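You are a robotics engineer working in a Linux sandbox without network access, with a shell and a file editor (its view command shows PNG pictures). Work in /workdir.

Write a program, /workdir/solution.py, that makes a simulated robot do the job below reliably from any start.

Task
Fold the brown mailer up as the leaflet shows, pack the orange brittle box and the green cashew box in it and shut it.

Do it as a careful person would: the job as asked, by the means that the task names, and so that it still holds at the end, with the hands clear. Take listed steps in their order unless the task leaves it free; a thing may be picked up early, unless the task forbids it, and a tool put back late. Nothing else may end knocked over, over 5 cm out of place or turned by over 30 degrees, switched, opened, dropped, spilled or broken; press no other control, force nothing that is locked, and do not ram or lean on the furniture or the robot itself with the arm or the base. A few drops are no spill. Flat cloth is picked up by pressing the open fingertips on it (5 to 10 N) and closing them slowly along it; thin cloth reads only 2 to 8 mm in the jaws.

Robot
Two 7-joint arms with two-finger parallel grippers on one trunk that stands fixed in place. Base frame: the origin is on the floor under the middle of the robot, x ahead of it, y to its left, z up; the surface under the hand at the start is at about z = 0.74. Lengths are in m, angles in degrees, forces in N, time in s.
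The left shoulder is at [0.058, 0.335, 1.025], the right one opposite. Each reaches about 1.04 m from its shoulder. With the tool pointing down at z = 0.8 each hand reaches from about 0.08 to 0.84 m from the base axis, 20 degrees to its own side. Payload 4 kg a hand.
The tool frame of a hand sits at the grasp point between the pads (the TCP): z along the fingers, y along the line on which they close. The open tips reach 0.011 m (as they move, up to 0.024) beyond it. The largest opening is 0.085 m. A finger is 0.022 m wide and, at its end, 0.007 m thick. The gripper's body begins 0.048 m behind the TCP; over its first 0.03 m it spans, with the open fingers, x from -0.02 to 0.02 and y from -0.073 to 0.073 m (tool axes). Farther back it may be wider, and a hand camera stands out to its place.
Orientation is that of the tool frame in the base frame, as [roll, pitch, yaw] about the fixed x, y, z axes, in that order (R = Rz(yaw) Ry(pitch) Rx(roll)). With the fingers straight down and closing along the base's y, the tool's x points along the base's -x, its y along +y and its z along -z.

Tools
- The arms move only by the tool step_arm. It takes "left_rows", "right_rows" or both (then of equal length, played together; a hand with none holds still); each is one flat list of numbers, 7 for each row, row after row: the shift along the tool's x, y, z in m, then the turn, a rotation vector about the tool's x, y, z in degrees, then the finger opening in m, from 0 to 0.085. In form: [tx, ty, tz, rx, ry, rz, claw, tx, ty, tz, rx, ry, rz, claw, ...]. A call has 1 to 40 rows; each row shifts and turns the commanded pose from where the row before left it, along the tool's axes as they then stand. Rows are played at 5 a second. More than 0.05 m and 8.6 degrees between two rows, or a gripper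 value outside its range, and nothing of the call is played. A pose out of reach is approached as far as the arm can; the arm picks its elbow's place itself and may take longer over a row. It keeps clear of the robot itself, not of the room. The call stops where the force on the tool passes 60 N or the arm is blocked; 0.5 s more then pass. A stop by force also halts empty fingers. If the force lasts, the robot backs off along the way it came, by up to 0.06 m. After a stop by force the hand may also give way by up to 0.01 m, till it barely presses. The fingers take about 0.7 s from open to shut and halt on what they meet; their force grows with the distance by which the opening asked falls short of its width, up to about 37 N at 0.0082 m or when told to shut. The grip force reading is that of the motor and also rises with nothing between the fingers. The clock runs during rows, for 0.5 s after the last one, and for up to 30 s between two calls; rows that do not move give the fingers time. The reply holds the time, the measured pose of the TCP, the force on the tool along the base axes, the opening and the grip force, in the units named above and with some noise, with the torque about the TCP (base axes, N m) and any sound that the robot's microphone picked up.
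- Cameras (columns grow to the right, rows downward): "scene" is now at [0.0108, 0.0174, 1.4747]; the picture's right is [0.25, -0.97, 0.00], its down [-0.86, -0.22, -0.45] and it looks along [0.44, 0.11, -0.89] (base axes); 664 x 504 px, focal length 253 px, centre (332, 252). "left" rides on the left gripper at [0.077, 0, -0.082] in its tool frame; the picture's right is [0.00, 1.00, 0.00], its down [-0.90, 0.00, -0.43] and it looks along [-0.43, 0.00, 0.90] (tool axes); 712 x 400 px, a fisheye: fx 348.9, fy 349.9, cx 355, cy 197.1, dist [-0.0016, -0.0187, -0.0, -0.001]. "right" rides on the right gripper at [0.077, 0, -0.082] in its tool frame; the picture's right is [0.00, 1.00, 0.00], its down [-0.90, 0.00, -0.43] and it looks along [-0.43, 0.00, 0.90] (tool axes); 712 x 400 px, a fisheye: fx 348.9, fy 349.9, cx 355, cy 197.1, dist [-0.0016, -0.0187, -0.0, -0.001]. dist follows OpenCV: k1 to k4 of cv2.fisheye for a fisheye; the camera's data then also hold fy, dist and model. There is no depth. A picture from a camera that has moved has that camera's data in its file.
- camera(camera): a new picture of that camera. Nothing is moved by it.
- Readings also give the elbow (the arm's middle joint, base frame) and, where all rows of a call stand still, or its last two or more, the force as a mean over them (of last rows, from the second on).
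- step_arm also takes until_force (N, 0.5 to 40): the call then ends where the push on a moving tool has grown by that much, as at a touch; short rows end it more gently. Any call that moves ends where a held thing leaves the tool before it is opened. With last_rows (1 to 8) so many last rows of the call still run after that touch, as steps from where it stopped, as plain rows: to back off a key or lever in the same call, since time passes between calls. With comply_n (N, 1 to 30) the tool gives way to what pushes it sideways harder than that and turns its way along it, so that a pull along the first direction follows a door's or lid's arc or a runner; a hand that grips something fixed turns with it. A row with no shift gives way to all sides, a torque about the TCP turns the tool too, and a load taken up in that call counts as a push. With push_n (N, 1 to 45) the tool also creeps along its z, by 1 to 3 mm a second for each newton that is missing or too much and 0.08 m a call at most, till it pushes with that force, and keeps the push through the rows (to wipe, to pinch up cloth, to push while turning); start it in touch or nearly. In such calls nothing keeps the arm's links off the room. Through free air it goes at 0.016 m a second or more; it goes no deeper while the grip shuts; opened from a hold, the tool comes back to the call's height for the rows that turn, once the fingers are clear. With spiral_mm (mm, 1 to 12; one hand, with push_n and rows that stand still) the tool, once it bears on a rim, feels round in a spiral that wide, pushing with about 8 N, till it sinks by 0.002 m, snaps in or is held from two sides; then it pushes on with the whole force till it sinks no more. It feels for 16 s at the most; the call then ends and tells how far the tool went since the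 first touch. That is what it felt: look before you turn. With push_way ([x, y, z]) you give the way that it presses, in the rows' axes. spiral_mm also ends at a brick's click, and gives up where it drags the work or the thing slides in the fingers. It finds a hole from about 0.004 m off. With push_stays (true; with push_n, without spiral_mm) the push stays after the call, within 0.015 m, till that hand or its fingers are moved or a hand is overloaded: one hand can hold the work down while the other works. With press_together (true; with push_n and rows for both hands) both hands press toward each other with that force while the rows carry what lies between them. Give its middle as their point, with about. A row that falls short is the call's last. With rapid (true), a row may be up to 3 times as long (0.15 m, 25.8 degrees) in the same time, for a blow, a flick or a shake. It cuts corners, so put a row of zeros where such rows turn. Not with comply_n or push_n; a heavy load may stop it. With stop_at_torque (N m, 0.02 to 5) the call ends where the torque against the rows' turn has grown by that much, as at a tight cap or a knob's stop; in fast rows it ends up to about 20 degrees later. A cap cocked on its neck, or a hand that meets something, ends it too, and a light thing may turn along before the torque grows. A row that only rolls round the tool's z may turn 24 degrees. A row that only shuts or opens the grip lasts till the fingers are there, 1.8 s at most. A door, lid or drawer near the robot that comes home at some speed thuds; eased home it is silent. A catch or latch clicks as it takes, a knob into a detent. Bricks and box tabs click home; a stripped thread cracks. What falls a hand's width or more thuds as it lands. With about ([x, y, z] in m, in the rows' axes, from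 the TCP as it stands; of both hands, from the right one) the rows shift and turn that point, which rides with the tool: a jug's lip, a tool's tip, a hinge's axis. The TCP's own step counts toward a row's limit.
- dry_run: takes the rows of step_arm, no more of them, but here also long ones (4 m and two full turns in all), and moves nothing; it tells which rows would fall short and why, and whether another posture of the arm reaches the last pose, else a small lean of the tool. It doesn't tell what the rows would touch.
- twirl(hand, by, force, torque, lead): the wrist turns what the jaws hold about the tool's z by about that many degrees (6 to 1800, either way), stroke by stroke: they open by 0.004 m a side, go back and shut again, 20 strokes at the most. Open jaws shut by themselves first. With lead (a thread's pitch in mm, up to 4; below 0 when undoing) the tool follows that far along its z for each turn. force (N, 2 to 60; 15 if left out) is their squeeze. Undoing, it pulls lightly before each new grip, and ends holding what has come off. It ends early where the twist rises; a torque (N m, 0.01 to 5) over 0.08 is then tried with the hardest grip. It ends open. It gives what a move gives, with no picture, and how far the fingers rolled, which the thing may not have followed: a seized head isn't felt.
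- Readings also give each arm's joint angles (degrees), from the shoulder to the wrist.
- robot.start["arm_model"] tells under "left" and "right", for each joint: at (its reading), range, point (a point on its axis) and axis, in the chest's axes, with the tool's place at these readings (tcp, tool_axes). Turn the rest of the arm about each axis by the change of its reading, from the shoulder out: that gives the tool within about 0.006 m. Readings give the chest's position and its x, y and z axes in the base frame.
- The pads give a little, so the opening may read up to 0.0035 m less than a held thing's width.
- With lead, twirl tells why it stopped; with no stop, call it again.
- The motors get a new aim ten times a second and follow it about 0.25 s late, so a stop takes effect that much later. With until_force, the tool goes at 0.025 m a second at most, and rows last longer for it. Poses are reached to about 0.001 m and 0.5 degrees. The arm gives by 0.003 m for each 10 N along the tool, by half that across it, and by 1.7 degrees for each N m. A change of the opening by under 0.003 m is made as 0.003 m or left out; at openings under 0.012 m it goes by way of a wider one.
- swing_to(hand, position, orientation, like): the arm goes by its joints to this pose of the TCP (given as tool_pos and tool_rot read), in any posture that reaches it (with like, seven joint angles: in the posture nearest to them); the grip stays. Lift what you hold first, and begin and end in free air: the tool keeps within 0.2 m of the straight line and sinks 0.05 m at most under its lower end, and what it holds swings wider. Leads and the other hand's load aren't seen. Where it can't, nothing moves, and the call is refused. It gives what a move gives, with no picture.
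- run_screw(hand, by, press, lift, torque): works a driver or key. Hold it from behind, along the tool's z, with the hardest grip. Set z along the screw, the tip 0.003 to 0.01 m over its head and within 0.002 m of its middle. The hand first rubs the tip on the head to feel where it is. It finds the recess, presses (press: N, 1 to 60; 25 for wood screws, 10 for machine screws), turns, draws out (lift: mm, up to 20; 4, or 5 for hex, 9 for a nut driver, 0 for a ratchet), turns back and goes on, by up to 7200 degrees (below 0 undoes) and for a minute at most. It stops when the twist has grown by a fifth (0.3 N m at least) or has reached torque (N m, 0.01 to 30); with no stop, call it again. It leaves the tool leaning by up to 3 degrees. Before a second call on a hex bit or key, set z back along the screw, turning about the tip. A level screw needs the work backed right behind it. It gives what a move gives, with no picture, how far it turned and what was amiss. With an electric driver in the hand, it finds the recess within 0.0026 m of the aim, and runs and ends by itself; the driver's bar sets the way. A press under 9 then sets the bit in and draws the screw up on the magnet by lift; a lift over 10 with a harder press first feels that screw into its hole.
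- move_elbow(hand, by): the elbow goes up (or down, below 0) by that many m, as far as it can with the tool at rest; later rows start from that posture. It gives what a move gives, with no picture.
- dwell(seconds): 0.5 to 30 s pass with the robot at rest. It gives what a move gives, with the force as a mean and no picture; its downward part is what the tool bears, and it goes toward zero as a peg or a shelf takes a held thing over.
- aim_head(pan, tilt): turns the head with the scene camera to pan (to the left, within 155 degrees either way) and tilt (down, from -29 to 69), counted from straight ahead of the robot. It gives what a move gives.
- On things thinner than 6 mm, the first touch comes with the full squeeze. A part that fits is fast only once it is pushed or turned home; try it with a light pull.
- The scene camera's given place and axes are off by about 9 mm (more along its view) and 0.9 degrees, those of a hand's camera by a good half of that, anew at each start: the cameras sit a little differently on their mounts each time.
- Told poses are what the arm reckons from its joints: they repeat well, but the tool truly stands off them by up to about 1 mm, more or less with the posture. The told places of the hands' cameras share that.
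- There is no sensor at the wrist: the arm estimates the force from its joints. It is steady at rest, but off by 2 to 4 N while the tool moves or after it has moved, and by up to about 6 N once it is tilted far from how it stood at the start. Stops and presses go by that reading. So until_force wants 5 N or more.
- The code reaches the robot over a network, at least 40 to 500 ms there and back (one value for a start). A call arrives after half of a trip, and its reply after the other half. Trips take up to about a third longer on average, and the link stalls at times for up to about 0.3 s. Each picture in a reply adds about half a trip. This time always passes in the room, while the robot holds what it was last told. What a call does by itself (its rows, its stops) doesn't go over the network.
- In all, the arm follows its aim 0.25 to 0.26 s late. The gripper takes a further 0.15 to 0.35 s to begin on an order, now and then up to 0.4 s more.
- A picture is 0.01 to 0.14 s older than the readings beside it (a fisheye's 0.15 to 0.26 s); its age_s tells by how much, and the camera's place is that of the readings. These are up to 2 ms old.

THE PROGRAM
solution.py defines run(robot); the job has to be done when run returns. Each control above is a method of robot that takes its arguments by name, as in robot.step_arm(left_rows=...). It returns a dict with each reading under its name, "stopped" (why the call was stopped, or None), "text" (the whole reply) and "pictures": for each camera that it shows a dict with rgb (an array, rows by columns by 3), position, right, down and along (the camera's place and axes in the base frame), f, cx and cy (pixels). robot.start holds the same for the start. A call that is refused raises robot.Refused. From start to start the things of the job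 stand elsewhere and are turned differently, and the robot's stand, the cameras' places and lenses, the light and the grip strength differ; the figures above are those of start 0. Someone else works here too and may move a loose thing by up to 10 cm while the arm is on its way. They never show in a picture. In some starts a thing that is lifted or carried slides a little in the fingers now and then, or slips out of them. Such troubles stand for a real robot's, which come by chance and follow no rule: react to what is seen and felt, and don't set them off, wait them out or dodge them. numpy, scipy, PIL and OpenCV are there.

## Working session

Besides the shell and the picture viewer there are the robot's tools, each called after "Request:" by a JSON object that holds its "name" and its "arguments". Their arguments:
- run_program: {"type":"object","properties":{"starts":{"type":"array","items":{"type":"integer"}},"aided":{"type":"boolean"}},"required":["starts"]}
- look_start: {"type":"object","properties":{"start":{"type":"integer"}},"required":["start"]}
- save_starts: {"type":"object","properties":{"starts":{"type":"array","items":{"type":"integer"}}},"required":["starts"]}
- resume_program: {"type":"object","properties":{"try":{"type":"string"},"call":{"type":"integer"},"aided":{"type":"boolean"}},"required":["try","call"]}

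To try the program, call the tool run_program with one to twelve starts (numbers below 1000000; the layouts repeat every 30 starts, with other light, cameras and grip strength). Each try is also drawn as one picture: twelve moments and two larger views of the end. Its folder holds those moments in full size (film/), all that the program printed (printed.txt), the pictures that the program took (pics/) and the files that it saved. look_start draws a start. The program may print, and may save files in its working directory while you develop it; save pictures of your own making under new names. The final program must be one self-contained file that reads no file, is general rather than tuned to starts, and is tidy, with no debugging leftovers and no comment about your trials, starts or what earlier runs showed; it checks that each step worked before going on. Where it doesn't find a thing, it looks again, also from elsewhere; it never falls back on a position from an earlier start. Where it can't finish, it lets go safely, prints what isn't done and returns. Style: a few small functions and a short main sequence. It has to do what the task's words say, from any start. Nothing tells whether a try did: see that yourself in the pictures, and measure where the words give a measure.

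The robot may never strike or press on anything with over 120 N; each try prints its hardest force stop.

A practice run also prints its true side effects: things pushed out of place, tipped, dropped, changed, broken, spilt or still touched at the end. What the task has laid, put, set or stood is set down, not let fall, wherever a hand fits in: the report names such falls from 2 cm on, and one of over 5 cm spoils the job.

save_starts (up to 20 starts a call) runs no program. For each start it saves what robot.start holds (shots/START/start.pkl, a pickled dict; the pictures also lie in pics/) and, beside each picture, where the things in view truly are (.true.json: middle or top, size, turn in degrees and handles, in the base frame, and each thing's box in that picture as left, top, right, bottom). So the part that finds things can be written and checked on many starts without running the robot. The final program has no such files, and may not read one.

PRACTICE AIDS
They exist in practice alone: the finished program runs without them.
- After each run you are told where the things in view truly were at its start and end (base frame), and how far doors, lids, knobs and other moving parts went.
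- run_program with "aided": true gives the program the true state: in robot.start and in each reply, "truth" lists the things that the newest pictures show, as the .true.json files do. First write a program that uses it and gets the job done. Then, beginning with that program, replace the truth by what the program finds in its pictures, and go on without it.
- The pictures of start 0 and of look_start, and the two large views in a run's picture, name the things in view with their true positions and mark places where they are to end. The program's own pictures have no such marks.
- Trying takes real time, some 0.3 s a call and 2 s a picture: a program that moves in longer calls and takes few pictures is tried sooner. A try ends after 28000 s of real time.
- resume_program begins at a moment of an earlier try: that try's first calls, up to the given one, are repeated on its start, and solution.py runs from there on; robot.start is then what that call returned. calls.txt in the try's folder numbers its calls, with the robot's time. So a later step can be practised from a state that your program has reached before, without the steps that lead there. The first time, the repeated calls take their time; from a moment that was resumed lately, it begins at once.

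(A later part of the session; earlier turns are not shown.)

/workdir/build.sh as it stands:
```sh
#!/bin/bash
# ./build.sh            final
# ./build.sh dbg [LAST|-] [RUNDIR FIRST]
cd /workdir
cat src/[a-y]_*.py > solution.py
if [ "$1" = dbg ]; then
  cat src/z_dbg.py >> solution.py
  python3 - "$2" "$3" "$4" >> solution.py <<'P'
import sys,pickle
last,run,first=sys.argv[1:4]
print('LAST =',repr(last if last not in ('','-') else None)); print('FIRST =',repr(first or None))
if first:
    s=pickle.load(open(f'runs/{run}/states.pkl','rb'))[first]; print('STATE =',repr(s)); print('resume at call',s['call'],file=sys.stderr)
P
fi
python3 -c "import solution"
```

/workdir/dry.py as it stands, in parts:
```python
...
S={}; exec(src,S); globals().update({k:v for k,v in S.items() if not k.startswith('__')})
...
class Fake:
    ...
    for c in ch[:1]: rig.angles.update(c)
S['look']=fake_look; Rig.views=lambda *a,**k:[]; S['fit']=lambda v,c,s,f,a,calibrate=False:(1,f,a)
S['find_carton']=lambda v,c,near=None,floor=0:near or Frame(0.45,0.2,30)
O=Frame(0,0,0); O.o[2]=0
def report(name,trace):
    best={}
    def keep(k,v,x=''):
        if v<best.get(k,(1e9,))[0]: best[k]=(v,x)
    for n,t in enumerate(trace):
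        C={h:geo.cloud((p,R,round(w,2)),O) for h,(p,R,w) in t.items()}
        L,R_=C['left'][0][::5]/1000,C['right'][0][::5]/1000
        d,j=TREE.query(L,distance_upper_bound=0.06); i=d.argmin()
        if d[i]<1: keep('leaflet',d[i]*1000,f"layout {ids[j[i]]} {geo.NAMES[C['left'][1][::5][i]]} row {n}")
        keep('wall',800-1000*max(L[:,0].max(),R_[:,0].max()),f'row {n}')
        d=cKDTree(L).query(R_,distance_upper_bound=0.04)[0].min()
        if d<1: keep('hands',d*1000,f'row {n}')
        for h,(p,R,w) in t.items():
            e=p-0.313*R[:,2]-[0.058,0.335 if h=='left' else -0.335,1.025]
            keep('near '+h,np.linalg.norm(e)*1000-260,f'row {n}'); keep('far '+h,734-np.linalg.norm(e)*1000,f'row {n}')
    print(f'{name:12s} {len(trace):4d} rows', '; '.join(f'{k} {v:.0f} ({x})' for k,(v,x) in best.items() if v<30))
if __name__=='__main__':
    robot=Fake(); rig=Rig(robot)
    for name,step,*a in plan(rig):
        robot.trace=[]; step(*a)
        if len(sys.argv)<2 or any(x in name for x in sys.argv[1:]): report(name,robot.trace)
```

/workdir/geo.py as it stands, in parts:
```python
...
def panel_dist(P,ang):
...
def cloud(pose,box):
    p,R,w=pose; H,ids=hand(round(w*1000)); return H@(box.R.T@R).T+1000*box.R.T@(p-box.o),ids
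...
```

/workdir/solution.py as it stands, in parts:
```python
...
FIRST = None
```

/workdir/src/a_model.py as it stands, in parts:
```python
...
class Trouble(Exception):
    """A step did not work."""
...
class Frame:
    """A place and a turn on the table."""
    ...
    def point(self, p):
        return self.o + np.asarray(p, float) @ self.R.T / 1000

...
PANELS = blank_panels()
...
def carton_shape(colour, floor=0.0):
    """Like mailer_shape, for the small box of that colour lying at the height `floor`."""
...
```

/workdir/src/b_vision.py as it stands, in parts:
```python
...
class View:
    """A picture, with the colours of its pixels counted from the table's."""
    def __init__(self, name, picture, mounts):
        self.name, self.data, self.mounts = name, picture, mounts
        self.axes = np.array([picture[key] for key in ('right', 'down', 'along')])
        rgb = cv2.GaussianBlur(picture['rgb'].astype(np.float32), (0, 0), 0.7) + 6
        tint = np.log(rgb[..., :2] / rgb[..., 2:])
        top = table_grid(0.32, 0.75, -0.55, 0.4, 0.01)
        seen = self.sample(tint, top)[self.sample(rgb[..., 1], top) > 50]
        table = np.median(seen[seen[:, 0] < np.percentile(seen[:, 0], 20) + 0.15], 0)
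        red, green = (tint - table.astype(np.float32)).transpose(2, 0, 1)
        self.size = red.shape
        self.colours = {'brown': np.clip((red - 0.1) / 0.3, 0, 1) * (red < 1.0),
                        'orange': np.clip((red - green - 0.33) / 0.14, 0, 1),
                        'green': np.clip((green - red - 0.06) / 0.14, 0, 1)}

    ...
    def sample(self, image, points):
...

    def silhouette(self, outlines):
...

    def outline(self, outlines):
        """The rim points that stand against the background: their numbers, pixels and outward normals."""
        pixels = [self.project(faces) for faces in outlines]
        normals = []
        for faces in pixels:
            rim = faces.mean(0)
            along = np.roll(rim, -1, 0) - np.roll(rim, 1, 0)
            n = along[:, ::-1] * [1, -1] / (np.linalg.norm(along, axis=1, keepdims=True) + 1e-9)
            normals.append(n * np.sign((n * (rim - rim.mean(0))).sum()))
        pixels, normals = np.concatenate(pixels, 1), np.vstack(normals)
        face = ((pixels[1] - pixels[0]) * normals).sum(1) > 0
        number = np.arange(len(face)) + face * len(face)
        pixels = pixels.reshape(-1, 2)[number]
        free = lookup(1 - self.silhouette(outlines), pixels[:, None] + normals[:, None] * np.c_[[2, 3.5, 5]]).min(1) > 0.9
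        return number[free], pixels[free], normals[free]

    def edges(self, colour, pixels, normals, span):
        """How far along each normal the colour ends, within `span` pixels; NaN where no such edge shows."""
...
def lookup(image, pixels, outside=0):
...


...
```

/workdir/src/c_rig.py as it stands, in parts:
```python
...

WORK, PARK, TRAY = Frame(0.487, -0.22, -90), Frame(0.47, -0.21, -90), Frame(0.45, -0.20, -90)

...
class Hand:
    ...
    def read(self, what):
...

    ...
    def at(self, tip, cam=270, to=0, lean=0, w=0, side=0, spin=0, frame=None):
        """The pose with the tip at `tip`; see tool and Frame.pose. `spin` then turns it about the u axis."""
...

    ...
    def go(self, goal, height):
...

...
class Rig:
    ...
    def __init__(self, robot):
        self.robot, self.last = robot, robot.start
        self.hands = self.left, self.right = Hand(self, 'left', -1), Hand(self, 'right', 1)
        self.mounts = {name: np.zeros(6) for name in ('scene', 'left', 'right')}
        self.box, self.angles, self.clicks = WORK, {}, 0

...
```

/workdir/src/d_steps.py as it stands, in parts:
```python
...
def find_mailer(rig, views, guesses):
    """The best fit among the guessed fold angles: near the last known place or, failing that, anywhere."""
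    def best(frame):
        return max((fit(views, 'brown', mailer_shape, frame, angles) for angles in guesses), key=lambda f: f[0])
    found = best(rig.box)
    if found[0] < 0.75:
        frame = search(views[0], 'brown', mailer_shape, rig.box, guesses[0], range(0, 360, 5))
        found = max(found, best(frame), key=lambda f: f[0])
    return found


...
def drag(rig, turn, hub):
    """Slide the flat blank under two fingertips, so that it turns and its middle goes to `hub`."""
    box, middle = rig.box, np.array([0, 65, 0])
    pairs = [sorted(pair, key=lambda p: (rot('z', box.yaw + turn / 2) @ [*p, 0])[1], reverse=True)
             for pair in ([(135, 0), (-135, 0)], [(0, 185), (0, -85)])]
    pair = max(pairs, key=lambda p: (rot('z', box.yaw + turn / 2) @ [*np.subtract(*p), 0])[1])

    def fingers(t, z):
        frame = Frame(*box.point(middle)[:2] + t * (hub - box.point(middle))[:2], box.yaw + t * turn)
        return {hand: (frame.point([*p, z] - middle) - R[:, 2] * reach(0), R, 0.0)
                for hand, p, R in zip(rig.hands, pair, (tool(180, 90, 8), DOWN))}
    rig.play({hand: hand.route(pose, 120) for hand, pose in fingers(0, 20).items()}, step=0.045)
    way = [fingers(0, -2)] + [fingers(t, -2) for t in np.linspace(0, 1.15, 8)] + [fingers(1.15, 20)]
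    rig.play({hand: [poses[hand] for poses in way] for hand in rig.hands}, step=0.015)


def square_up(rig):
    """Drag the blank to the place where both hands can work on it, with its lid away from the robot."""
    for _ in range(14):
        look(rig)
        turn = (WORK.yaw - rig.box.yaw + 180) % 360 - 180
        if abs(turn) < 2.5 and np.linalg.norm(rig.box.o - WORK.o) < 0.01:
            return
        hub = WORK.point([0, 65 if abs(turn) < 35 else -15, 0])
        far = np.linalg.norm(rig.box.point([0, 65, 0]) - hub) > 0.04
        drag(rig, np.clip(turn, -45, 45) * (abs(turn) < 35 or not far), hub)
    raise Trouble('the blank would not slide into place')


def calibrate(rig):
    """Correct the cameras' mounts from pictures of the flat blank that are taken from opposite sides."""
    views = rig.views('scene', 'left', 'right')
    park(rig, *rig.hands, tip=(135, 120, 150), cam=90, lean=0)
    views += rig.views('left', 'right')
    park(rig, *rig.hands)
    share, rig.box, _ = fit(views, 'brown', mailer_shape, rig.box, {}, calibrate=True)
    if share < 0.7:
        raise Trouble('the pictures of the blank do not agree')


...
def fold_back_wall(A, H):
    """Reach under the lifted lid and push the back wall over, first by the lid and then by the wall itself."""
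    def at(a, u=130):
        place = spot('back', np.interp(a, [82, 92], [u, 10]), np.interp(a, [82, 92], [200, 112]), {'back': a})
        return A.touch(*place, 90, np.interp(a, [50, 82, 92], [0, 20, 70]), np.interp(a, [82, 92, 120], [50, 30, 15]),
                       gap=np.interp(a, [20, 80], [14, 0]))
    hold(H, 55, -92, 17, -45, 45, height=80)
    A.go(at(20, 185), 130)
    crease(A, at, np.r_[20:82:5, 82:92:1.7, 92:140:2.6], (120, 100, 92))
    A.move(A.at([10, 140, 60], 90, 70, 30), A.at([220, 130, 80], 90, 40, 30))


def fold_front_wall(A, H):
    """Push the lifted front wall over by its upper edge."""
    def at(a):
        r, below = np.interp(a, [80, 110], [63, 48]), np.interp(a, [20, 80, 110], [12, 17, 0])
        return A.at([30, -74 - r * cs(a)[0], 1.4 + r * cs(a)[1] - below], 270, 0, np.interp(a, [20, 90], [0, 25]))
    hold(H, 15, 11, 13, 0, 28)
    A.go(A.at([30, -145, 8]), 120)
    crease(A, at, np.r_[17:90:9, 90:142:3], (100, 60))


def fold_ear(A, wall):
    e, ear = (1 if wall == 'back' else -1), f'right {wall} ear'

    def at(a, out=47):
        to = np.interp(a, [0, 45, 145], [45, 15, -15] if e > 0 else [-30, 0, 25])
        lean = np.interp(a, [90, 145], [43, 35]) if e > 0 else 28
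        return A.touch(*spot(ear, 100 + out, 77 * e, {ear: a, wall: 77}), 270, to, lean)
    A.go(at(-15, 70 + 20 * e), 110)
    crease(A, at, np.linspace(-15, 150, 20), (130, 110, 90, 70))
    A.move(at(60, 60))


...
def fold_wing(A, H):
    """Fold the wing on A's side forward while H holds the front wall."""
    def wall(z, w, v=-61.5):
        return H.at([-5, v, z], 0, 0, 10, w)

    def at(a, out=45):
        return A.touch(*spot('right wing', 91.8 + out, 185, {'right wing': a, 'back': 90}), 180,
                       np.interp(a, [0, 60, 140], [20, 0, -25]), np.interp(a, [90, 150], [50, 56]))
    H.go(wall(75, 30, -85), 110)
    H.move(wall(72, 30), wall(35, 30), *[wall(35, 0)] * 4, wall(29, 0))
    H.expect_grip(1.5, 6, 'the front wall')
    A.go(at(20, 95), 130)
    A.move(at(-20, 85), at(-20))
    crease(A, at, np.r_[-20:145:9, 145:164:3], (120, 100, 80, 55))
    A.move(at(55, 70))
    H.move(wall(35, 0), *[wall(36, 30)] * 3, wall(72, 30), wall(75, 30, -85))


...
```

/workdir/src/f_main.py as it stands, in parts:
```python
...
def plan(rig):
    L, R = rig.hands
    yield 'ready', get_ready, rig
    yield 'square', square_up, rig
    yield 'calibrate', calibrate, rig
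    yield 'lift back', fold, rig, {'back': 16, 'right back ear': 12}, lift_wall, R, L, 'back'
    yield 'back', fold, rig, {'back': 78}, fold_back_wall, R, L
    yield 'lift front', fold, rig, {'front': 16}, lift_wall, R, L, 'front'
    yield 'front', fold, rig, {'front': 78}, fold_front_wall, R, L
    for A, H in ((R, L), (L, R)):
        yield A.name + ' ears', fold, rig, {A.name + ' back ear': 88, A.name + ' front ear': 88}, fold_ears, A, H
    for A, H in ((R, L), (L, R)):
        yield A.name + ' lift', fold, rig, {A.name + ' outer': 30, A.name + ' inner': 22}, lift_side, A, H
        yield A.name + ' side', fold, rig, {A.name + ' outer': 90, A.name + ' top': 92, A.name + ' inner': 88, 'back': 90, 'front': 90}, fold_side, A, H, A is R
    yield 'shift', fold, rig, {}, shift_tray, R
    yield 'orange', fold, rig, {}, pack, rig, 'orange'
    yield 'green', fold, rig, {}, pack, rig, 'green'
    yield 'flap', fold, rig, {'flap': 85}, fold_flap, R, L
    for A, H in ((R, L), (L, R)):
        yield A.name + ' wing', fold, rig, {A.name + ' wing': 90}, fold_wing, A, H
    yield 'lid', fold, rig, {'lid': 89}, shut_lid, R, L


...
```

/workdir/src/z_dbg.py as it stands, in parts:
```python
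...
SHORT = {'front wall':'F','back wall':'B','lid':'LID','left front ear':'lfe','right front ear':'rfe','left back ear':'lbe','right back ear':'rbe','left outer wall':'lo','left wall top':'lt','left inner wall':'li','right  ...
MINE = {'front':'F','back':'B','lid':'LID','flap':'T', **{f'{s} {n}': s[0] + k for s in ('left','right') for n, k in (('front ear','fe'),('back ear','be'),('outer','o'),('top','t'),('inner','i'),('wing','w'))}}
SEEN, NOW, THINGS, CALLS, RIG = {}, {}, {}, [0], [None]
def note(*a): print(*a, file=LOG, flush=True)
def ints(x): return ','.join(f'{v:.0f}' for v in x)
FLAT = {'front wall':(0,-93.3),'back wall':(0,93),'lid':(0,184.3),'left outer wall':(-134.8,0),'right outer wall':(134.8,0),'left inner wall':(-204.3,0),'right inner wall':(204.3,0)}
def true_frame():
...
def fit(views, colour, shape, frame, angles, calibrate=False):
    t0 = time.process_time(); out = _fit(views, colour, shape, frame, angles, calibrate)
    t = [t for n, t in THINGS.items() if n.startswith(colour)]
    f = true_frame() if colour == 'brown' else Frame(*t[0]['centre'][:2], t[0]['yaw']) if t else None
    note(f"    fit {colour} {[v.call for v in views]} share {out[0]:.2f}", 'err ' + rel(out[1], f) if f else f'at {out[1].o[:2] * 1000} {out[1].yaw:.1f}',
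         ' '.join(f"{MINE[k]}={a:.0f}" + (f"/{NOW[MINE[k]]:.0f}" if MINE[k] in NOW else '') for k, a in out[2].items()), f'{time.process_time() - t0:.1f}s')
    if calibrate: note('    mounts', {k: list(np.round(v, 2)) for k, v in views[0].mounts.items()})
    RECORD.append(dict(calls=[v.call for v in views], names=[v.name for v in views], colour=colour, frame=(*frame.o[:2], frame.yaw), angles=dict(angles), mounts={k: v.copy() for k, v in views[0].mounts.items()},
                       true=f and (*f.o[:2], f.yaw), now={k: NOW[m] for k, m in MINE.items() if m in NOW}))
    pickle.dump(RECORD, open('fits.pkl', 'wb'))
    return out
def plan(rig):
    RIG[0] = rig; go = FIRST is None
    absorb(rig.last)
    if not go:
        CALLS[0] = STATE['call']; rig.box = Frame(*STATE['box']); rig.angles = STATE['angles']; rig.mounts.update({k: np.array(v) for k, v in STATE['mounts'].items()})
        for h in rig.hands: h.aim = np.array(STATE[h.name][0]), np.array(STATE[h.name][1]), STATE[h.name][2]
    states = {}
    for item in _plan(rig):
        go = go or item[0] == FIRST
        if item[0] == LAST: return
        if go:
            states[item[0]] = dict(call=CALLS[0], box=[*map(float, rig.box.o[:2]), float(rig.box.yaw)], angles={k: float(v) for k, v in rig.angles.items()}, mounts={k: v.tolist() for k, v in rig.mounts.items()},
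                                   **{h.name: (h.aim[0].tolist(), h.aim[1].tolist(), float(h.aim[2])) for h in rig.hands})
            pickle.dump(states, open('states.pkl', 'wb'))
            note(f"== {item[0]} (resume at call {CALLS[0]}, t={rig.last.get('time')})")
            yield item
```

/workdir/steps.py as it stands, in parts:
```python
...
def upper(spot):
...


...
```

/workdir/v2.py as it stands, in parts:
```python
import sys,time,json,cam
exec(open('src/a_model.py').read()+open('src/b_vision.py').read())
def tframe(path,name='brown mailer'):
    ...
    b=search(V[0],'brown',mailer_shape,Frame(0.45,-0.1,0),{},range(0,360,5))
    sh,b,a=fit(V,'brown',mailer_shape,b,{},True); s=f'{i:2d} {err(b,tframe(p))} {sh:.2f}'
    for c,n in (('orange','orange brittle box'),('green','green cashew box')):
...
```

View /workdir/m.png

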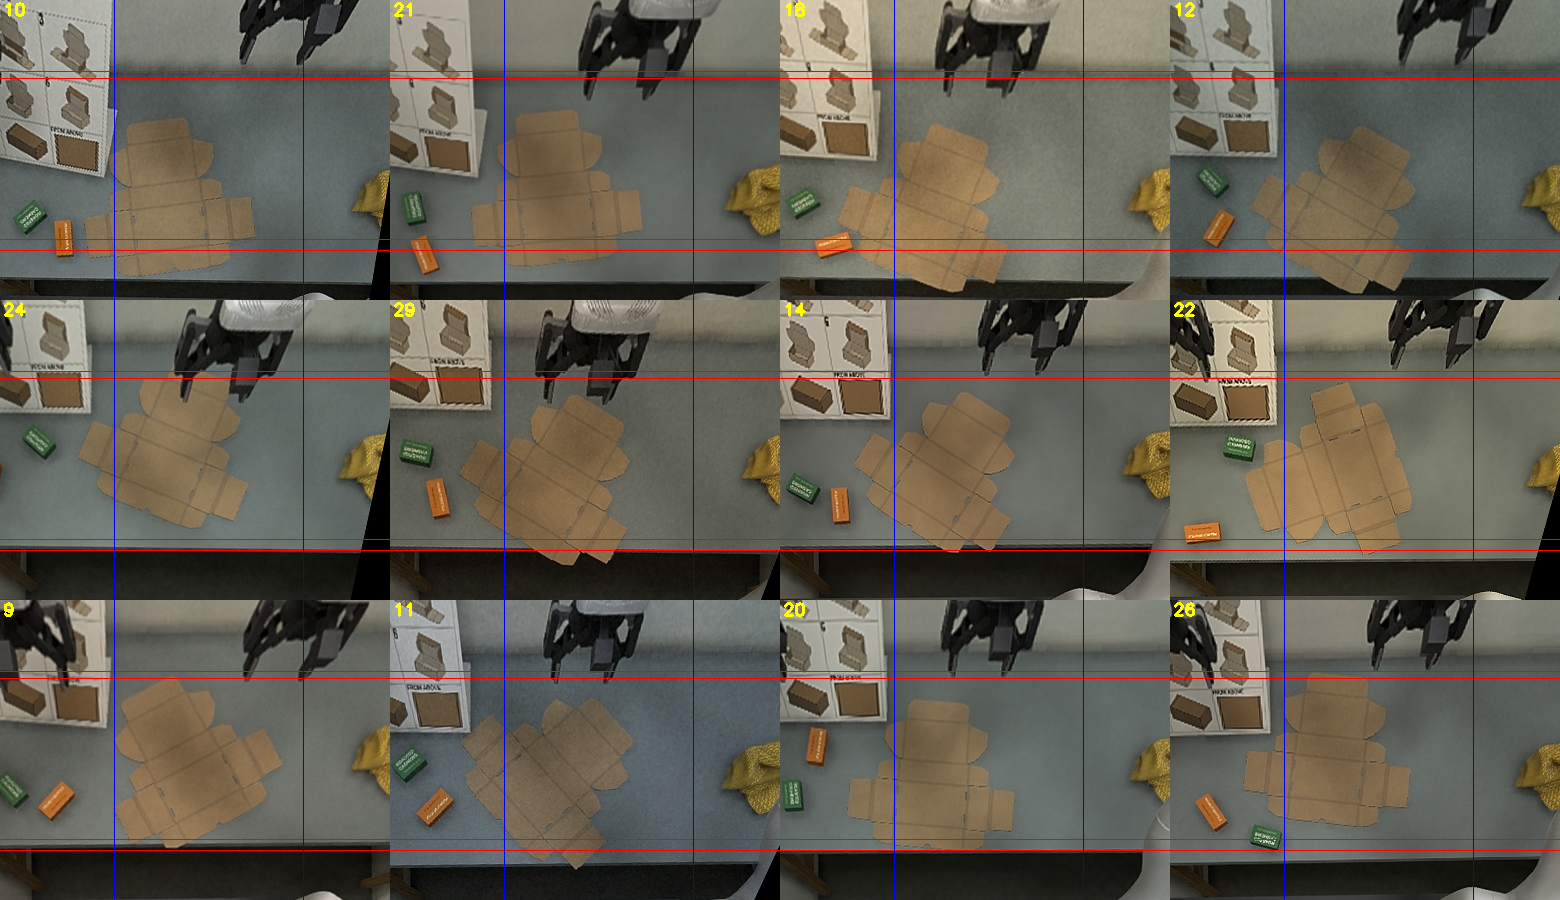

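```bash
cd /workdir
python3 - <<'E'
import re
p='src/c_rig.py'; s=open(p).read()
s=s.replace("WORK, PARK, TRAY = Frame(0.487, -0.22, -90), Frame(0.47, -0.21, -90), Frame(0.45, -0.20, -90)",
"""# Where the mailer lies for the front and back walls, for the right side wall, and for the rest.
WORK, SIDE, TRAY = Frame(0.44, -0.235, -90), Frame(0.487, -0.22, -90), Frame(0.435, -0.22, -90)
PARK = Frame(0.46, -0.225, -90)""")
open(p,'w').write(s)
p='src/d_steps.py'; s=open(p).read()
s=s.replace("([(135, 0), (-135, 0)], [(0, 185), (0, -85)])","([(148, 0), (-148, 0)], [(0, 185), (0, -85)])")
s=s.replace('''def square_up(rig):
    """Drag the blank to the place where both hands can work on it, with its lid away from the robot."""''','''def square_up(rig, place):
    """Drag the blank to a place, with its lid away from the robot."""''')
s=s.replace("turn = (WORK.yaw -","turn = (place.yaw -").replace("rig.box.o - WORK.o","rig.box.o - place.o").replace("hub = WORK.point([0, 65 if abs(turn) < 35 else -15, 0])","hub = place.point([0, 65 if abs(turn) < 35 else 35, 0])")
s=s.replace("[45, 15, -15] if e > 0 else [-30, 0, 25]","[0, 0, -15] if e > 0 else [-30, 0, 25]")
open(p,'w').write(s)
p='src/f_main.py'; s=open(p).read()
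s=s.replace("square_up, rig\n","square_up, rig, WORK\n")
s=s.replace("""    for A, H in ((R, L), (L, R)):
        yield A.name + ' lift'""","""    yield 'slide', square_up, rig, SIDE
    for A, H in ((R, L), (L, R)):
        if A is L:
            yield 'shift', fold, rig, {}, shift_tray, R
        yield A.name + ' lift'""").replace("    yield 'shift', fold, rig, {}, shift_tray, R\n    yield 'orange'","    yield 'orange'")
open(p,'w').write(s)
p='dry.py'; s=open(p).read()
s=s.replace("def report(name,trace):","""MINE = {'front':'F','back':'B','lid':'LID','flap':'T', **{f'{s} {n}': s[0] + k for s in ('left','right') for n, k in (('front ear','fe'),('back ear','be'),('outer','o'),('top','t'),('inner','i'),('wing','w'))}}
def report(name,trace,box,before,after):
    moving={MINE[k] for k in after if abs(after[k]-before.get(k,0))>13}
    for _ in range(4): moving|={k for k,v in geo.PANELS.items() if v[0] in moving}
    ang={MINE[k]:v for k,v in after.items()}""")
s=s.replace("        for h,(p,R,w) in t.items():\n            e=","""        for h,(p,R,w) in t.items():
            P,part=geo.cloud((p,R,round(w,2)),box); P,part=P[::3],part[::3]
            for k,v in geo.panel_dist(P,ang).items():
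                v=np.where(part<4,v+(99 if k=='base' else 0),v); i=v.argmin()
                if k not in moving and v[i]<6: keep(h[0].upper()+'/'+k,v[i],f'{geo.NAMES[part[i]]} {n}')
            e=""")
s=s.replace("robot.trace=[]; step(*a)","robot.trace=[]; before=dict(rig.angles); step(*a)").replace("report(name,robot.trace)","report(name,robot.trace,rig.box,before,rig.angles)")
s=s.replace("S['look']=fake_look;","S['look']=fake_look; _drag=S['drag']\ndef fake_drag(rig,turn,hub): _drag(rig,turn,hub); rig.box=Frame(hub[0]-0.065,hub[1],-90)\nS['drag']=fake_drag;")
open(p,'w').write(s)
E
python3 dry.py
```

```text
ready           1 rows 
square          8 rows 
calibrate      52 rows 
lift back     132 rows L/base -1 (link 8); L/lo 1 (link 8); R/ro 5 (padP 101)
back          120 rows wall 8 (row 83); L/F -1 (padN 8); L/lfe -1 (link 8)
lift front     80 rows L/base -1 (link 8); L/lo 0 (link 8); R/ro 6 (padN 69)
front          58 rows near right -6 (row 17); hands 28 (row 44)
right ears     84 rows near right 19 (row 50)
left ears      82 rows R/rbe 1 (link 8); R/rfe 1 (link 8); leaflet 1 (layout 10 wrist row 17)
slide          26 rows L/lfe -1 (link 9); L/lo -1 (folP 9); R/ro -1 (padP 9); R/rt -1 (padN 9); R/ri 0 (folN 9); R/rfe 3 (link 14); L/lt 4 (folP 17); R/rbe 0 (link 17)
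right lift     69 rows hands 14 (row 53)
right side    147 rows near right 16 (row 81); L/LID -1 (folN 10); L/T -1 (link 11); L/lw -1 (link 23); L/lbe -1 (folN 26); L/lfe -1 (folP 26); R/T 4 (body 36); hands 22 (row 51); R/LID 4 (body 53); R/rw 4 (body 57); R/rbe -1 (padN 85); R/rfe -1 (link 110)
shift          26 rows R/LID -1 (padP 10); R/T -1 (body 13); R/rw -1 (body 10); R/B -1 (padP 10); R/rbe 2 (padN 14); R/ro 0 (padN 13); R/rt 1 (padP 10); R/ri 0 (padP 14); R/rfe 2 (padN 15)
left lift      69 rows R/T 4 (body 6); R/LID 4 (body 9); hands 17 (row 53); L/T 4 (body 53)
left side     124 rows R/LID 4 (body 10); R/T 4 (body 5); R/rw 4 (body 7); R/rbe 2 (padN 10); R/rfe 2 (padN 7); R/ro 0 (padN 7); R/rt 1 (padP 10); R/ri 0 (padP 10); L/T 4 (body 16); L/LID 4 (body 36); L/lw 4 (body 36); L/lbe -1 (padP 70); L/lfe -1 (link 90)
orange         64 rows L/LID 0 (body 37); L/T 0 (body 32)
green          57 rows far left 27 (row 34); L/LID 0 (body 40); L/T 0 (body 34); L/ri 6 (link 40)
flap          137 rows L/lw -1 (padP 37); hands 13 (row 78)
right wing    137 rows L/T 2 (cam 108); L/F -1 (padP 38); R/LID 3 (link 87); R/T 5 (link 87)
left wing     137 rows R/T 1 (cam 108); R/F -1 (padN 38); leaflet 1 (layout 21 wrist row 59); L/T 5 (link 87); L/LID 4 (link 87)
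lid           195 rows near right 25 (row 120); L/lbe 4 (padP 38); L/lfe 4 (padN 38); L/lo -1 (padN 38); L/lt -1 (padN 38); L/li 1 (padN 38); hands 23 (row 100); R/F 2 (padP 105)
```

```bash
cd /workdir && python3 - <<'E'
p='src/c_rig.py'; s=open(p).read()
s=s.replace("Frame(0.44, -0.235, -90)","Frame(0.45, -0.23, -90)")
open(p,'w').write(s)
p='src/d_steps.py'; s=open(p).read()
s=s.replace("[0, 0, -15] if e > 0 else [-30, 0, 25]","[-25, -10, -15] if e > 0 else [-30, 0, 25]").replace("A.go(at(-15, 70 + 20 * e), 110)","A.go(at(-15, 60 + 10 * e), 110)")
s=s.replace("[20, 0, -25]","[-8, -5, -25]").replace("A.at([10, 140, 60], 90, 70, 30), A.at([220, 130, 80], 90, 40, 30)","A.at([10, 135, 60], 90, 70, 25), A.at([220, 130, 80], 90, 40, 25)").replace("[30, -145, 8]","[30, -142, 8]")
open(p,'w').write(s)
p='src/e_pack.py'; s=open(p).read()
s=s.replace("v=4)","v=2)").replace(", 4, ",", 2, ")
open(p,'w').write(s)
E
python3 dry.py back front ears "left lift" wing
```

```text
lift back     132 rows L/base -1 (link 8); L/lo 1 (link 8); R/ro 5 (padP 101)
back          120 rows wall 28 (row 83); L/F -1 (padN 8); L/lfe -1 (link 8)
lift front     80 rows L/base -1 (link 8); L/lo 0 (link 8); R/ro 6 (padN 69)
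front          58 rows near right 8 (row 17); hands 28 (row 44)
right ears     83 rows near right 24 (row 49); R/ro 6 (padN 19)
left ears      82 rows R/rbe 1 (link 8); R/rfe 1 (link 8); leaflet 13 (layout 10 body row 16); L/lo 5 (padP 19)
left lift      69 rows R/T 4 (body 62); R/LID 4 (body 9); hands 17 (row 53); L/T 4 (body 53)
right wing    137 rows L/T 2 (cam 108); L/F -1 (padP 42); R/LID 3 (link 87); R/T 5 (link 87)
left wing     137 rows R/T 1 (cam 108); R/F -1 (padN 42); leaflet 15 (layout 10 link row 59); L/T 5 (link 87); L/LID 4 (link 87)
```

```bash
cd /workdir && python3 - <<'E'
p='src/d_steps.py'; s=open(p).read()
s=s.replace("H.go(wall(75, 30, -85), 110)","H.go(wall(75, 30, -85), 150)").replace("wall(72, 30), wall(75, 30, -85))","wall(72, 30), wall(150, 30, -85))")
open(p,'w').write(s)
E
python3 dry.py wing lid; ./build.sh dbg
```

```text
slide          26 rows L/lfe 0 (link 9); L/lo -1 (folP 9); R/rfe 2 (link 13); R/ro -1 (padP 9); R/rt 0 (folN 9); R/ri 4 (folN 9); L/lt 4 (folP 17); R/rbe 1 (link 17)
right wing    140 rows L/F -1 (padP 43); R/LID 3 (link 88); R/T 5 (link 88); L/T 4 (link 101)
left wing     140 rows R/F -1 (padN 43); leaflet 15 (layout 10 link row 60); L/T 5 (link 88); L/LID 4 (link 88); R/T 4 (link 101)
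lid           195 rows near right 25 (row 120); L/lbe 4 (padP 38); L/lfe 4 (padN 38); L/lo -1 (padP 38); L/lt -1 (padP 38); L/li 1 (padP 38); hands 23 (row 100); R/F 2 (padP 105)
```

Request:
{"name": "run_program", "arguments": {"starts": [2], "aided": true}}

```text
start 2: the program crashed; ended at 15 s after 16 calls; force stops 0; side effects: none; picture: runs/052_start2/film.png
truly, at the start (base frame, m): brown mailer middle [0.482, -0.13, 0.741], turned -85.0 degrees; orange brittle box middle [0.53, 0.176, 0.749], turned -7.0 degrees; brown mailer inside top [0.486, -0.13, 0.743], turned -85.0 degrees; green cashew box middle [0.421, 0.306, 0.75], turned -1.0 degrees; brown mailer right outer wall middle [0.494, -0.264, 0.741], turned to 0.0 degrees (shut 90.0, open 0.0); brown mailer right wall top middle [0.497, -0.299, 0.741], turned to 0.0 degrees (shut 90.0, open 0.0); brown mailer right front ear middle [0.402, -0.265, 0.741], turned to -0.0 degrees (shut 90.0, open 0.0); brown mailer right back ear middle [0.585, -0.248, 0.741], turned to 0.0 degrees (shut 90.0, open 0.0); brown mailer right inner wall middle [0.5, -0.333, 0.741], turned to 0.0 degrees (shut 90.0, open 0.0); brown mailer front wall middle [0.389, -0.139, 0.741], turned to 0.0 degrees (shut 90.0, open 0.0); brown mailer back wall middle [0.574, -0.121, 0.741], turned to -0.0 degrees (shut 90.0, open 0.0); leaflet middle [0.728, 0.278, 0.873], turned -92.0 degrees; brown mailer right lid wing middle [0.677, -0.228, 0.741], turned to 0.0 degrees (shut 90.0, open 0.0); brown mailer left inner wall middle [0.463, 0.073, 0.741], turned to 0.0 degrees (shut 90.0, open 0.0); brown mailer lid middle [0.665, -0.113, 0.741], turned to -0.0 degrees (shut 90.0, open 0.0); brown mailer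 left wall top middle [0.466, 0.039, 0.741], turned to 0.0 degrees (shut 90.0, open 0.0)
truly, at the end (base frame, m): brown mailer middle [0.482, -0.13, 0.741], turned -85.0 degrees; orange brittle box middle [0.53, 0.176, 0.749], turned -7.0 degrees; brown mailer inside top [0.486, -0.13, 0.743], turned -85.0 degrees; green cashew box middle [0.421, 0.306, 0.75], turned -1.0 degrees; brown mailer left front ear middle [0.378, -0.012, 0.741], turned to -0.0 degrees (shut 90.0, open 0.0); brown mailer left wall top middle [0.466, 0.039, 0.741], turned to 0.0 degrees (shut 90.0, open 0.0); brown mailer left outer wall middle [0.469, 0.005, 0.741], turned to 0.0 degrees (shut 90.0, open 0.0); brown mailer left inner wall middle [0.463, 0.073, 0.741], turned to 0.0 degrees (shut 90.0, open 0.0); brown mailer front wall middle [0.389, -0.139, 0.741], turned to 0.0 degrees (shut 90.0, open 0.0); brown mailer left back ear middle [0.561, 0.005, 0.741], turned to 0.0 degrees (shut 90.0, open 0.0); brown mailer right inner wall middle [0.5, -0.333, 0.741], turned to 0.0 degrees (shut 90.0, open 0.0); brown mailer right front ear middle [0.402, -0.265, 0.741], turned to -0.0 degrees (shut 90.0, open 0.0); brown mailer right wall top middle [0.497, -0.299, 0.741], turned to 0.0 degrees (shut 90.0, open 0.0); brown mailer right outer wall middle [0.494, -0.264, 0.741], turned to 0.0 degrees (shut 90.0, open 0.0); brown mailer back wall middle [0.574, -0.121, 0.741], turned to -0.0 degrees (shut 90.0, open 0.0); brown mailer left lid wing middle [0.655, 0.002, 0.741], turned to 0.0 degrees (shut 90.0, open 0.0)
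truly, parts that move: brown mailer right outer wall turns from 90 (shut) to 0 (open) degrees: 0 at the start, 0 to 0 on the way, 0 at the end; brown mailer right wall top turns from 90 (shut) to 0 (open) degrees: 0 at the start, 0 to 0 on the way, 0 at the end; brown mailer right front ear turns from 90 (shut) to 0 (open) degrees: -0 at the start, -0 to -0 on the way, -0 at the end; brown mailer right back ear turns from 90 (shut) to 0 (open) degrees: 0 at the start, 0 to 0 on the way, 0 at the end; brown mailer right inner wall turns from 90 (shut) to 0 (open) degrees: 0 at the start, 0 to 0 on the way, 0 at the end; brown mailer front wall turns from 90 (shut) to 0 (open) degrees: 0 at the start, 0 to 0 on the way, 0 at the end; brown mailer back wall turns from 90 (shut) to 0 (open) degrees: -0 at the start, -0 to -0 on the way, -0 at the end; brown mailer right lid wing turns from 90 (shut) to 0 (open) degrees: 0 at the start, 0 to 0 on the way, 0 at the end
Traceback (most recent call last):
  File "solution.py", line 805, in run
    step(*arguments)
    ~~~~^^^^^^^^^^^^
  File "solution.py", line 457, in square_up
    look(rig)
    ~~~~^^^^^
  File "solution.py", line 435, in look
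    raise Trouble('the mailer was not found')
<run_path>.Trouble: the mailer was not found
```

```bash
cd /workdir && ./lg; ls runs/052_start2/pics; python3 - <<'E'
import cv2,glob,numpy as np
f=sorted(glob.glob('runs/052_start2/pics/*.png'))[:3]
ims=[cv2.imread(x) for x in f]; H=max(i.shape[0] for i in ims)
cv2.imwrite('m.png',np.hstack([cv2.copyMakeBorder(i,0,H-i.shape[0],0,0,0) for i in ims]))
E
```

```text
== ready (resume at call 0, t=0.0)
1 get_ready L-436,53,326 f-1,1,-0 R4,39,326 f-0,1,0 ELB0.41 | M-100,32 y5.3
2 get_ready.swing_to L-380,-10,325 f-0,2,2 R4,40,325 f1,1,0 | M-100,32 y5.3
3 get_ready.swing_to L-380,-10,325 f-1,2,1 R21,-10,325 f-1,0,1 | M-100,32 y5.3
4 get_ready.aim_head L-380,-10,325 f-1,2,1 R20,-10,325 f-1,0,0 | M-100,32 y5.3
== square (resume at call 4, t=7.0)
5 park L-190,-40,140 f-0,2,2 R181,-40,140 f-1,-1,-1 | M-100,32 y5.3
    fit brown [6, 7, 8] share 0.06 err 65,-38 y-8.9  0.1s
    fit brown [6, 7, 8] share 0.21 err -8,-5 y0.7  0.1s
9 park L-190,-100,200 f-0,2,-0 R180,-100,199 f-0,2,-0 | M-100,32 y5.3
    fit brown [10, 11, 12] share 0.05 err 54,-34 y-13.4  0.1s
    fit brown [10, 11, 12] share 0.31 err -5,-3 y0.2  0.1s
13 park L-245,-70,250 f2,2,0 R235,-71,250 f-1,-0,-1 | M-100,32 y5.3
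    fit brown [14, 15, 16] share 0.05 err 61,-34 y-12.4  0.1s
    fit brown [14, 15, 16] share 0.39 err -3,-3 y0.2  0.1s
000_left.json
000_left.png
000_right.json
000_right.png
000_scene.json
000_scene.png
007_scene.json
007_scene.png
008_left.json
008_left.png
009_right.json
009_right.png
011_scene.json
011_scene.png
012_left.json
012_left.png
013_right.json
013_right.png
015_scene.json
015_scene.png
016_left.json
016_left.png
017_right.json
017_right.png
```

View /workdir/m.png

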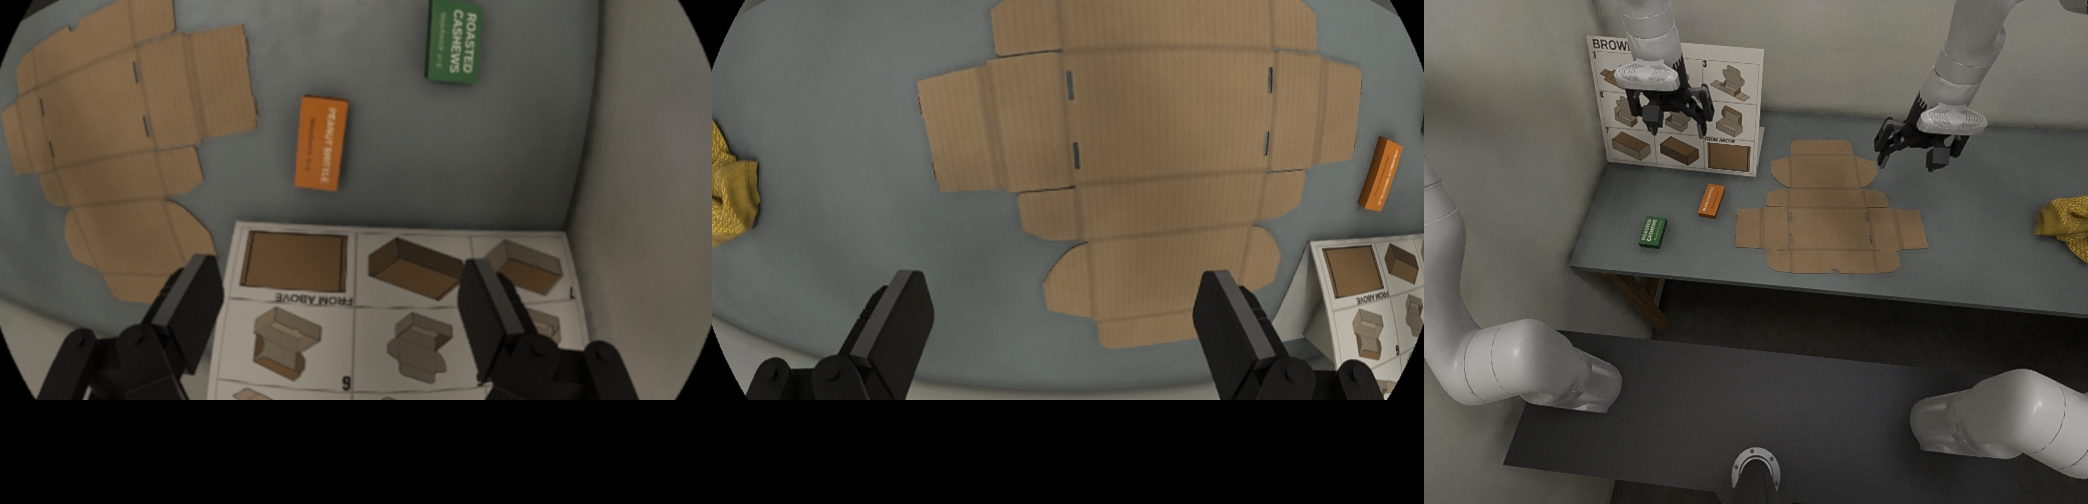

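```bash
cd /workdir && cat > sheet.py <<'E'
"""sheet.py RUN call... : side-by-side pictures with those call numbers (as in log.txt)."""
import sys,cv2,glob,numpy as np
run=glob.glob(f'runs/{sys.argv[1]}*')[0]
ims=[cv2.imread(glob.glob(f'{run}/pics/{int(c)+1:03d}_*.png')[0]) for c in sys.argv[2:]]
ims=[cv2.copyMakeBorder(i[:400],0,0,0,712-i.shape[1],0) for i in ims]
n=min(3,len(ims)); ims+=[ims[0]*0]*(-len(ims)%n)
cv2.imwrite('m.png',np.vstack([np.hstack(ims[i:i+n]) for i in range(0,len(ims),n)]))
E
python3 sheet.py 052 6 7 8
python3 - <<'E'
p='src/c_rig.py'; s=open(p).read()
s=s.replace("self.box, self.angles, self.clicks = WORK, {}, 0","self.box, self.angles, self.clicks, self.calibrated = WORK, {}, 0, False")
open(p,'w').write(s)
p='src/d_steps.py'; s=open(p).read()
s=s.replace("return max((fit(views, 'brown', mailer_shape, frame, angles) for angles in guesses), key=lambda f: f[0])","fits = [fit(views, 'brown', mailer_shape, frame, angles, not rig.calibrated) for angles in guesses]\n        return max(fits, key=lambda f: f[0])")
s=s.replace("""        raise Trouble('the pictures of the blank do not agree')""","""        raise Trouble('the pictures of the blank do not agree')
    rig.calibrated = True""")
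open(p,'w').write(s)
p='src/z_dbg.py'; s=open(p).read()
s=s.replace("CALLS[0] = STATE['call'];","CALLS[0] = STATE['call']; rig.calibrated = FIRST not in ('square', 'calibrate');").replace("if calibrate: note('    mounts'","if calibrate and len(views) > 3: note('    mounts'").replace("list(np.round(v, 2))","np.round(v, 2).tolist()")
open(p,'w').write(s)
E
./build.sh dbg
```

```text
(no output)
```

View /workdir/m.png

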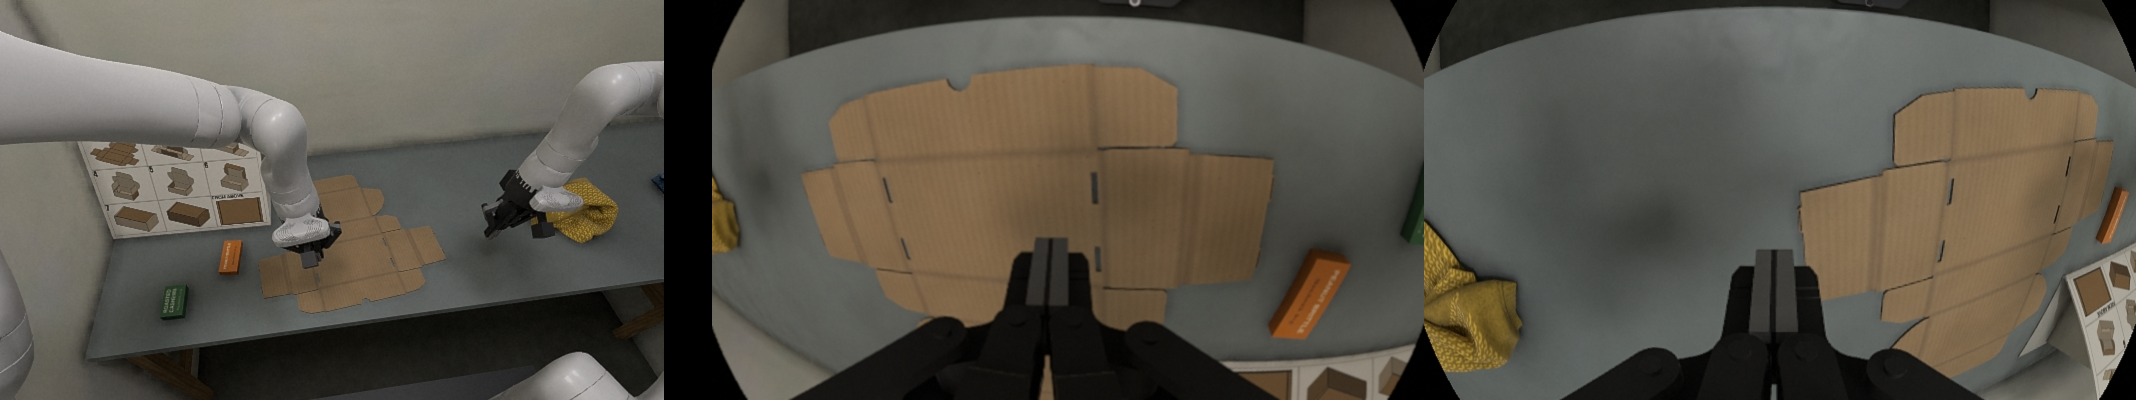

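```bash
cd /workdir && python3 - <<'E'
p='src/b_vision.py'; s=open(p).read()
s=s.replace("""        self.size = red.shape
""","""        dark = (rgb.max(2) < 0.4 * np.median(self.sample(rgb[..., 0], top))).astype(np.uint8)
        self.size, self.clear = red.shape, 1 - cv2.dilate(cv2.erode(dark, np.ones((5, 5))), np.ones((15, 15)))
""")
s=s.replace("""        free = lookup(1 - self.silhouette(outlines), pixels[:, None] + normals[:, None] * np.c_[[2, 3.5, 5]]).min(1) > 0.9
""","""        beyond = pixels[:, None] + normals[:, None] * np.c_[[2, 3.5, 5]]
        free = lookup(self.clear - self.silhouette(outlines), beyond).min(1) > 0.9
""")
open(p,'w').write(s)
E
cat > replay.py <<'E'
"""replay.py RUN [index ...]: redo recorded fits offline; with indices, draw them."""
import sys,glob,pickle,cam
S={}; exec(''.join(open(f).read() for f in sorted(glob.glob('src/[a-y]_*.py'))),S); globals().update({k:v for k,v in S.items() if not k.startswith('__')})
def load(run,rec):
    M={k:v.copy() for k,v in rec['mounts'].items()}
    return [View(n,cam.load(f'{run}/pics/{c+1:03d}_{n}.png'),M) for c,n in zip(rec['calls'],rec['names'])]
def draw(views,colour,shape,frame,angles):
    ims=[]
    for v in views:
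        im=v.data['rgb'][:,:,::-1].copy(); im[v.clear==0]=im[v.clear==0]//2+np.uint8([60,0,0])
        n,p,nr=v.outline(shape(frame,angles)); o=v.edges(colour,p,nr,3)
        for q,x in zip(p,o): cv2.circle(im,tuple(np.round(q).astype(int)),1,(0,255,0) if abs(x)<2 else (0,0,255),-1)
        ims.append(cv2.copyMakeBorder(im[:400],0,0,0,712-im.shape[1],0))
    ims+=[ims[0]*0]*(-len(ims)%3)
    return np.vstack([np.hstack(ims[i:i+3]) for i in range(0,len(ims),3)])
if __name__=='__main__':
    run=glob.glob(f'runs/{sys.argv[1]}*')[0]; R=pickle.load(open(run+'/fits.pkl','rb')); ims=[]
    for i,rec in enumerate(R):
        if sys.argv[2:] and str(i) not in sys.argv[2:]: continue
        V=load(run,rec); shape=mailer_shape if rec['colour']=='brown' else carton_shape(rec['colour'])
        sh,f,a=fit(V,rec['colour'],shape,Frame(*rec['frame']),rec['angles'],not rec['angles'] and rec['colour']=='brown')
        t=rec['true']
        print(i,rec['calls'],f'{sh:.2f}',t and ((f.o[:2]-t[:2])*1000).round(1),t and round((f.yaw-t[2]+90)%180-90,1),' '.join(f"{k}={v:.0f}/{rec['now'].get(k,-99):.0f}" for k,v in a.items()))
        if sys.argv[2:]: ims.append(draw(V,rec['colour'],shape,f,a))
    if ims: cv2.imwrite('m.png',np.vstack(ims))
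E
python3 replay.py 052; python3 replay.py 052 1; ./build.sh dbg
```

```text
0 [6, 7, 8] 0.10 [ -6.3 -83.8] 1.2 
1 [6, 7, 8] 0.90 [-1.1 -4.4] -0.1 
2 [10, 11, 12] 0.12 [ -3.3 -90.5] 1.3 
3 [10, 11, 12] 0.88 [-0.9 -4.3] -0.2 
4 [14, 15, 16] 0.07 [-18.1 -72.4] -11.4 
5 [14, 15, 16] 0.97 [-0.9 -5.1] -0.1 
1 [6, 7, 8] 0.90 [-1.1 -4.4] -0.1 
```

View /workdir/m.png

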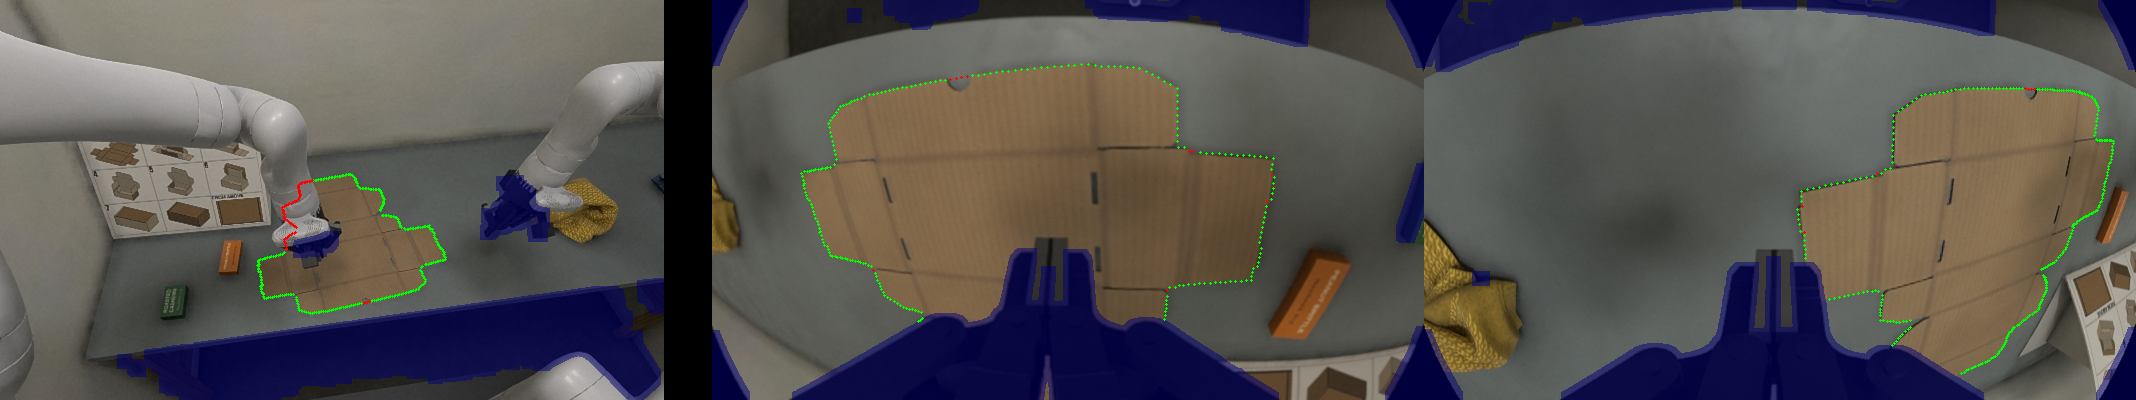

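```bash
cd /workdir && python3 - <<'E'
p='src/d_steps.py'; s=open(p).read()
s=s.replace("""    found = best(rig.box)
    if found[0] < 0.75:""","""    found = best(rig.box) if rig.calibrated else (0,)
    if found[0] < 0.75:""")
open(p,'w').write(s)
E
./build.sh dbg
```

```text
(no output)
```

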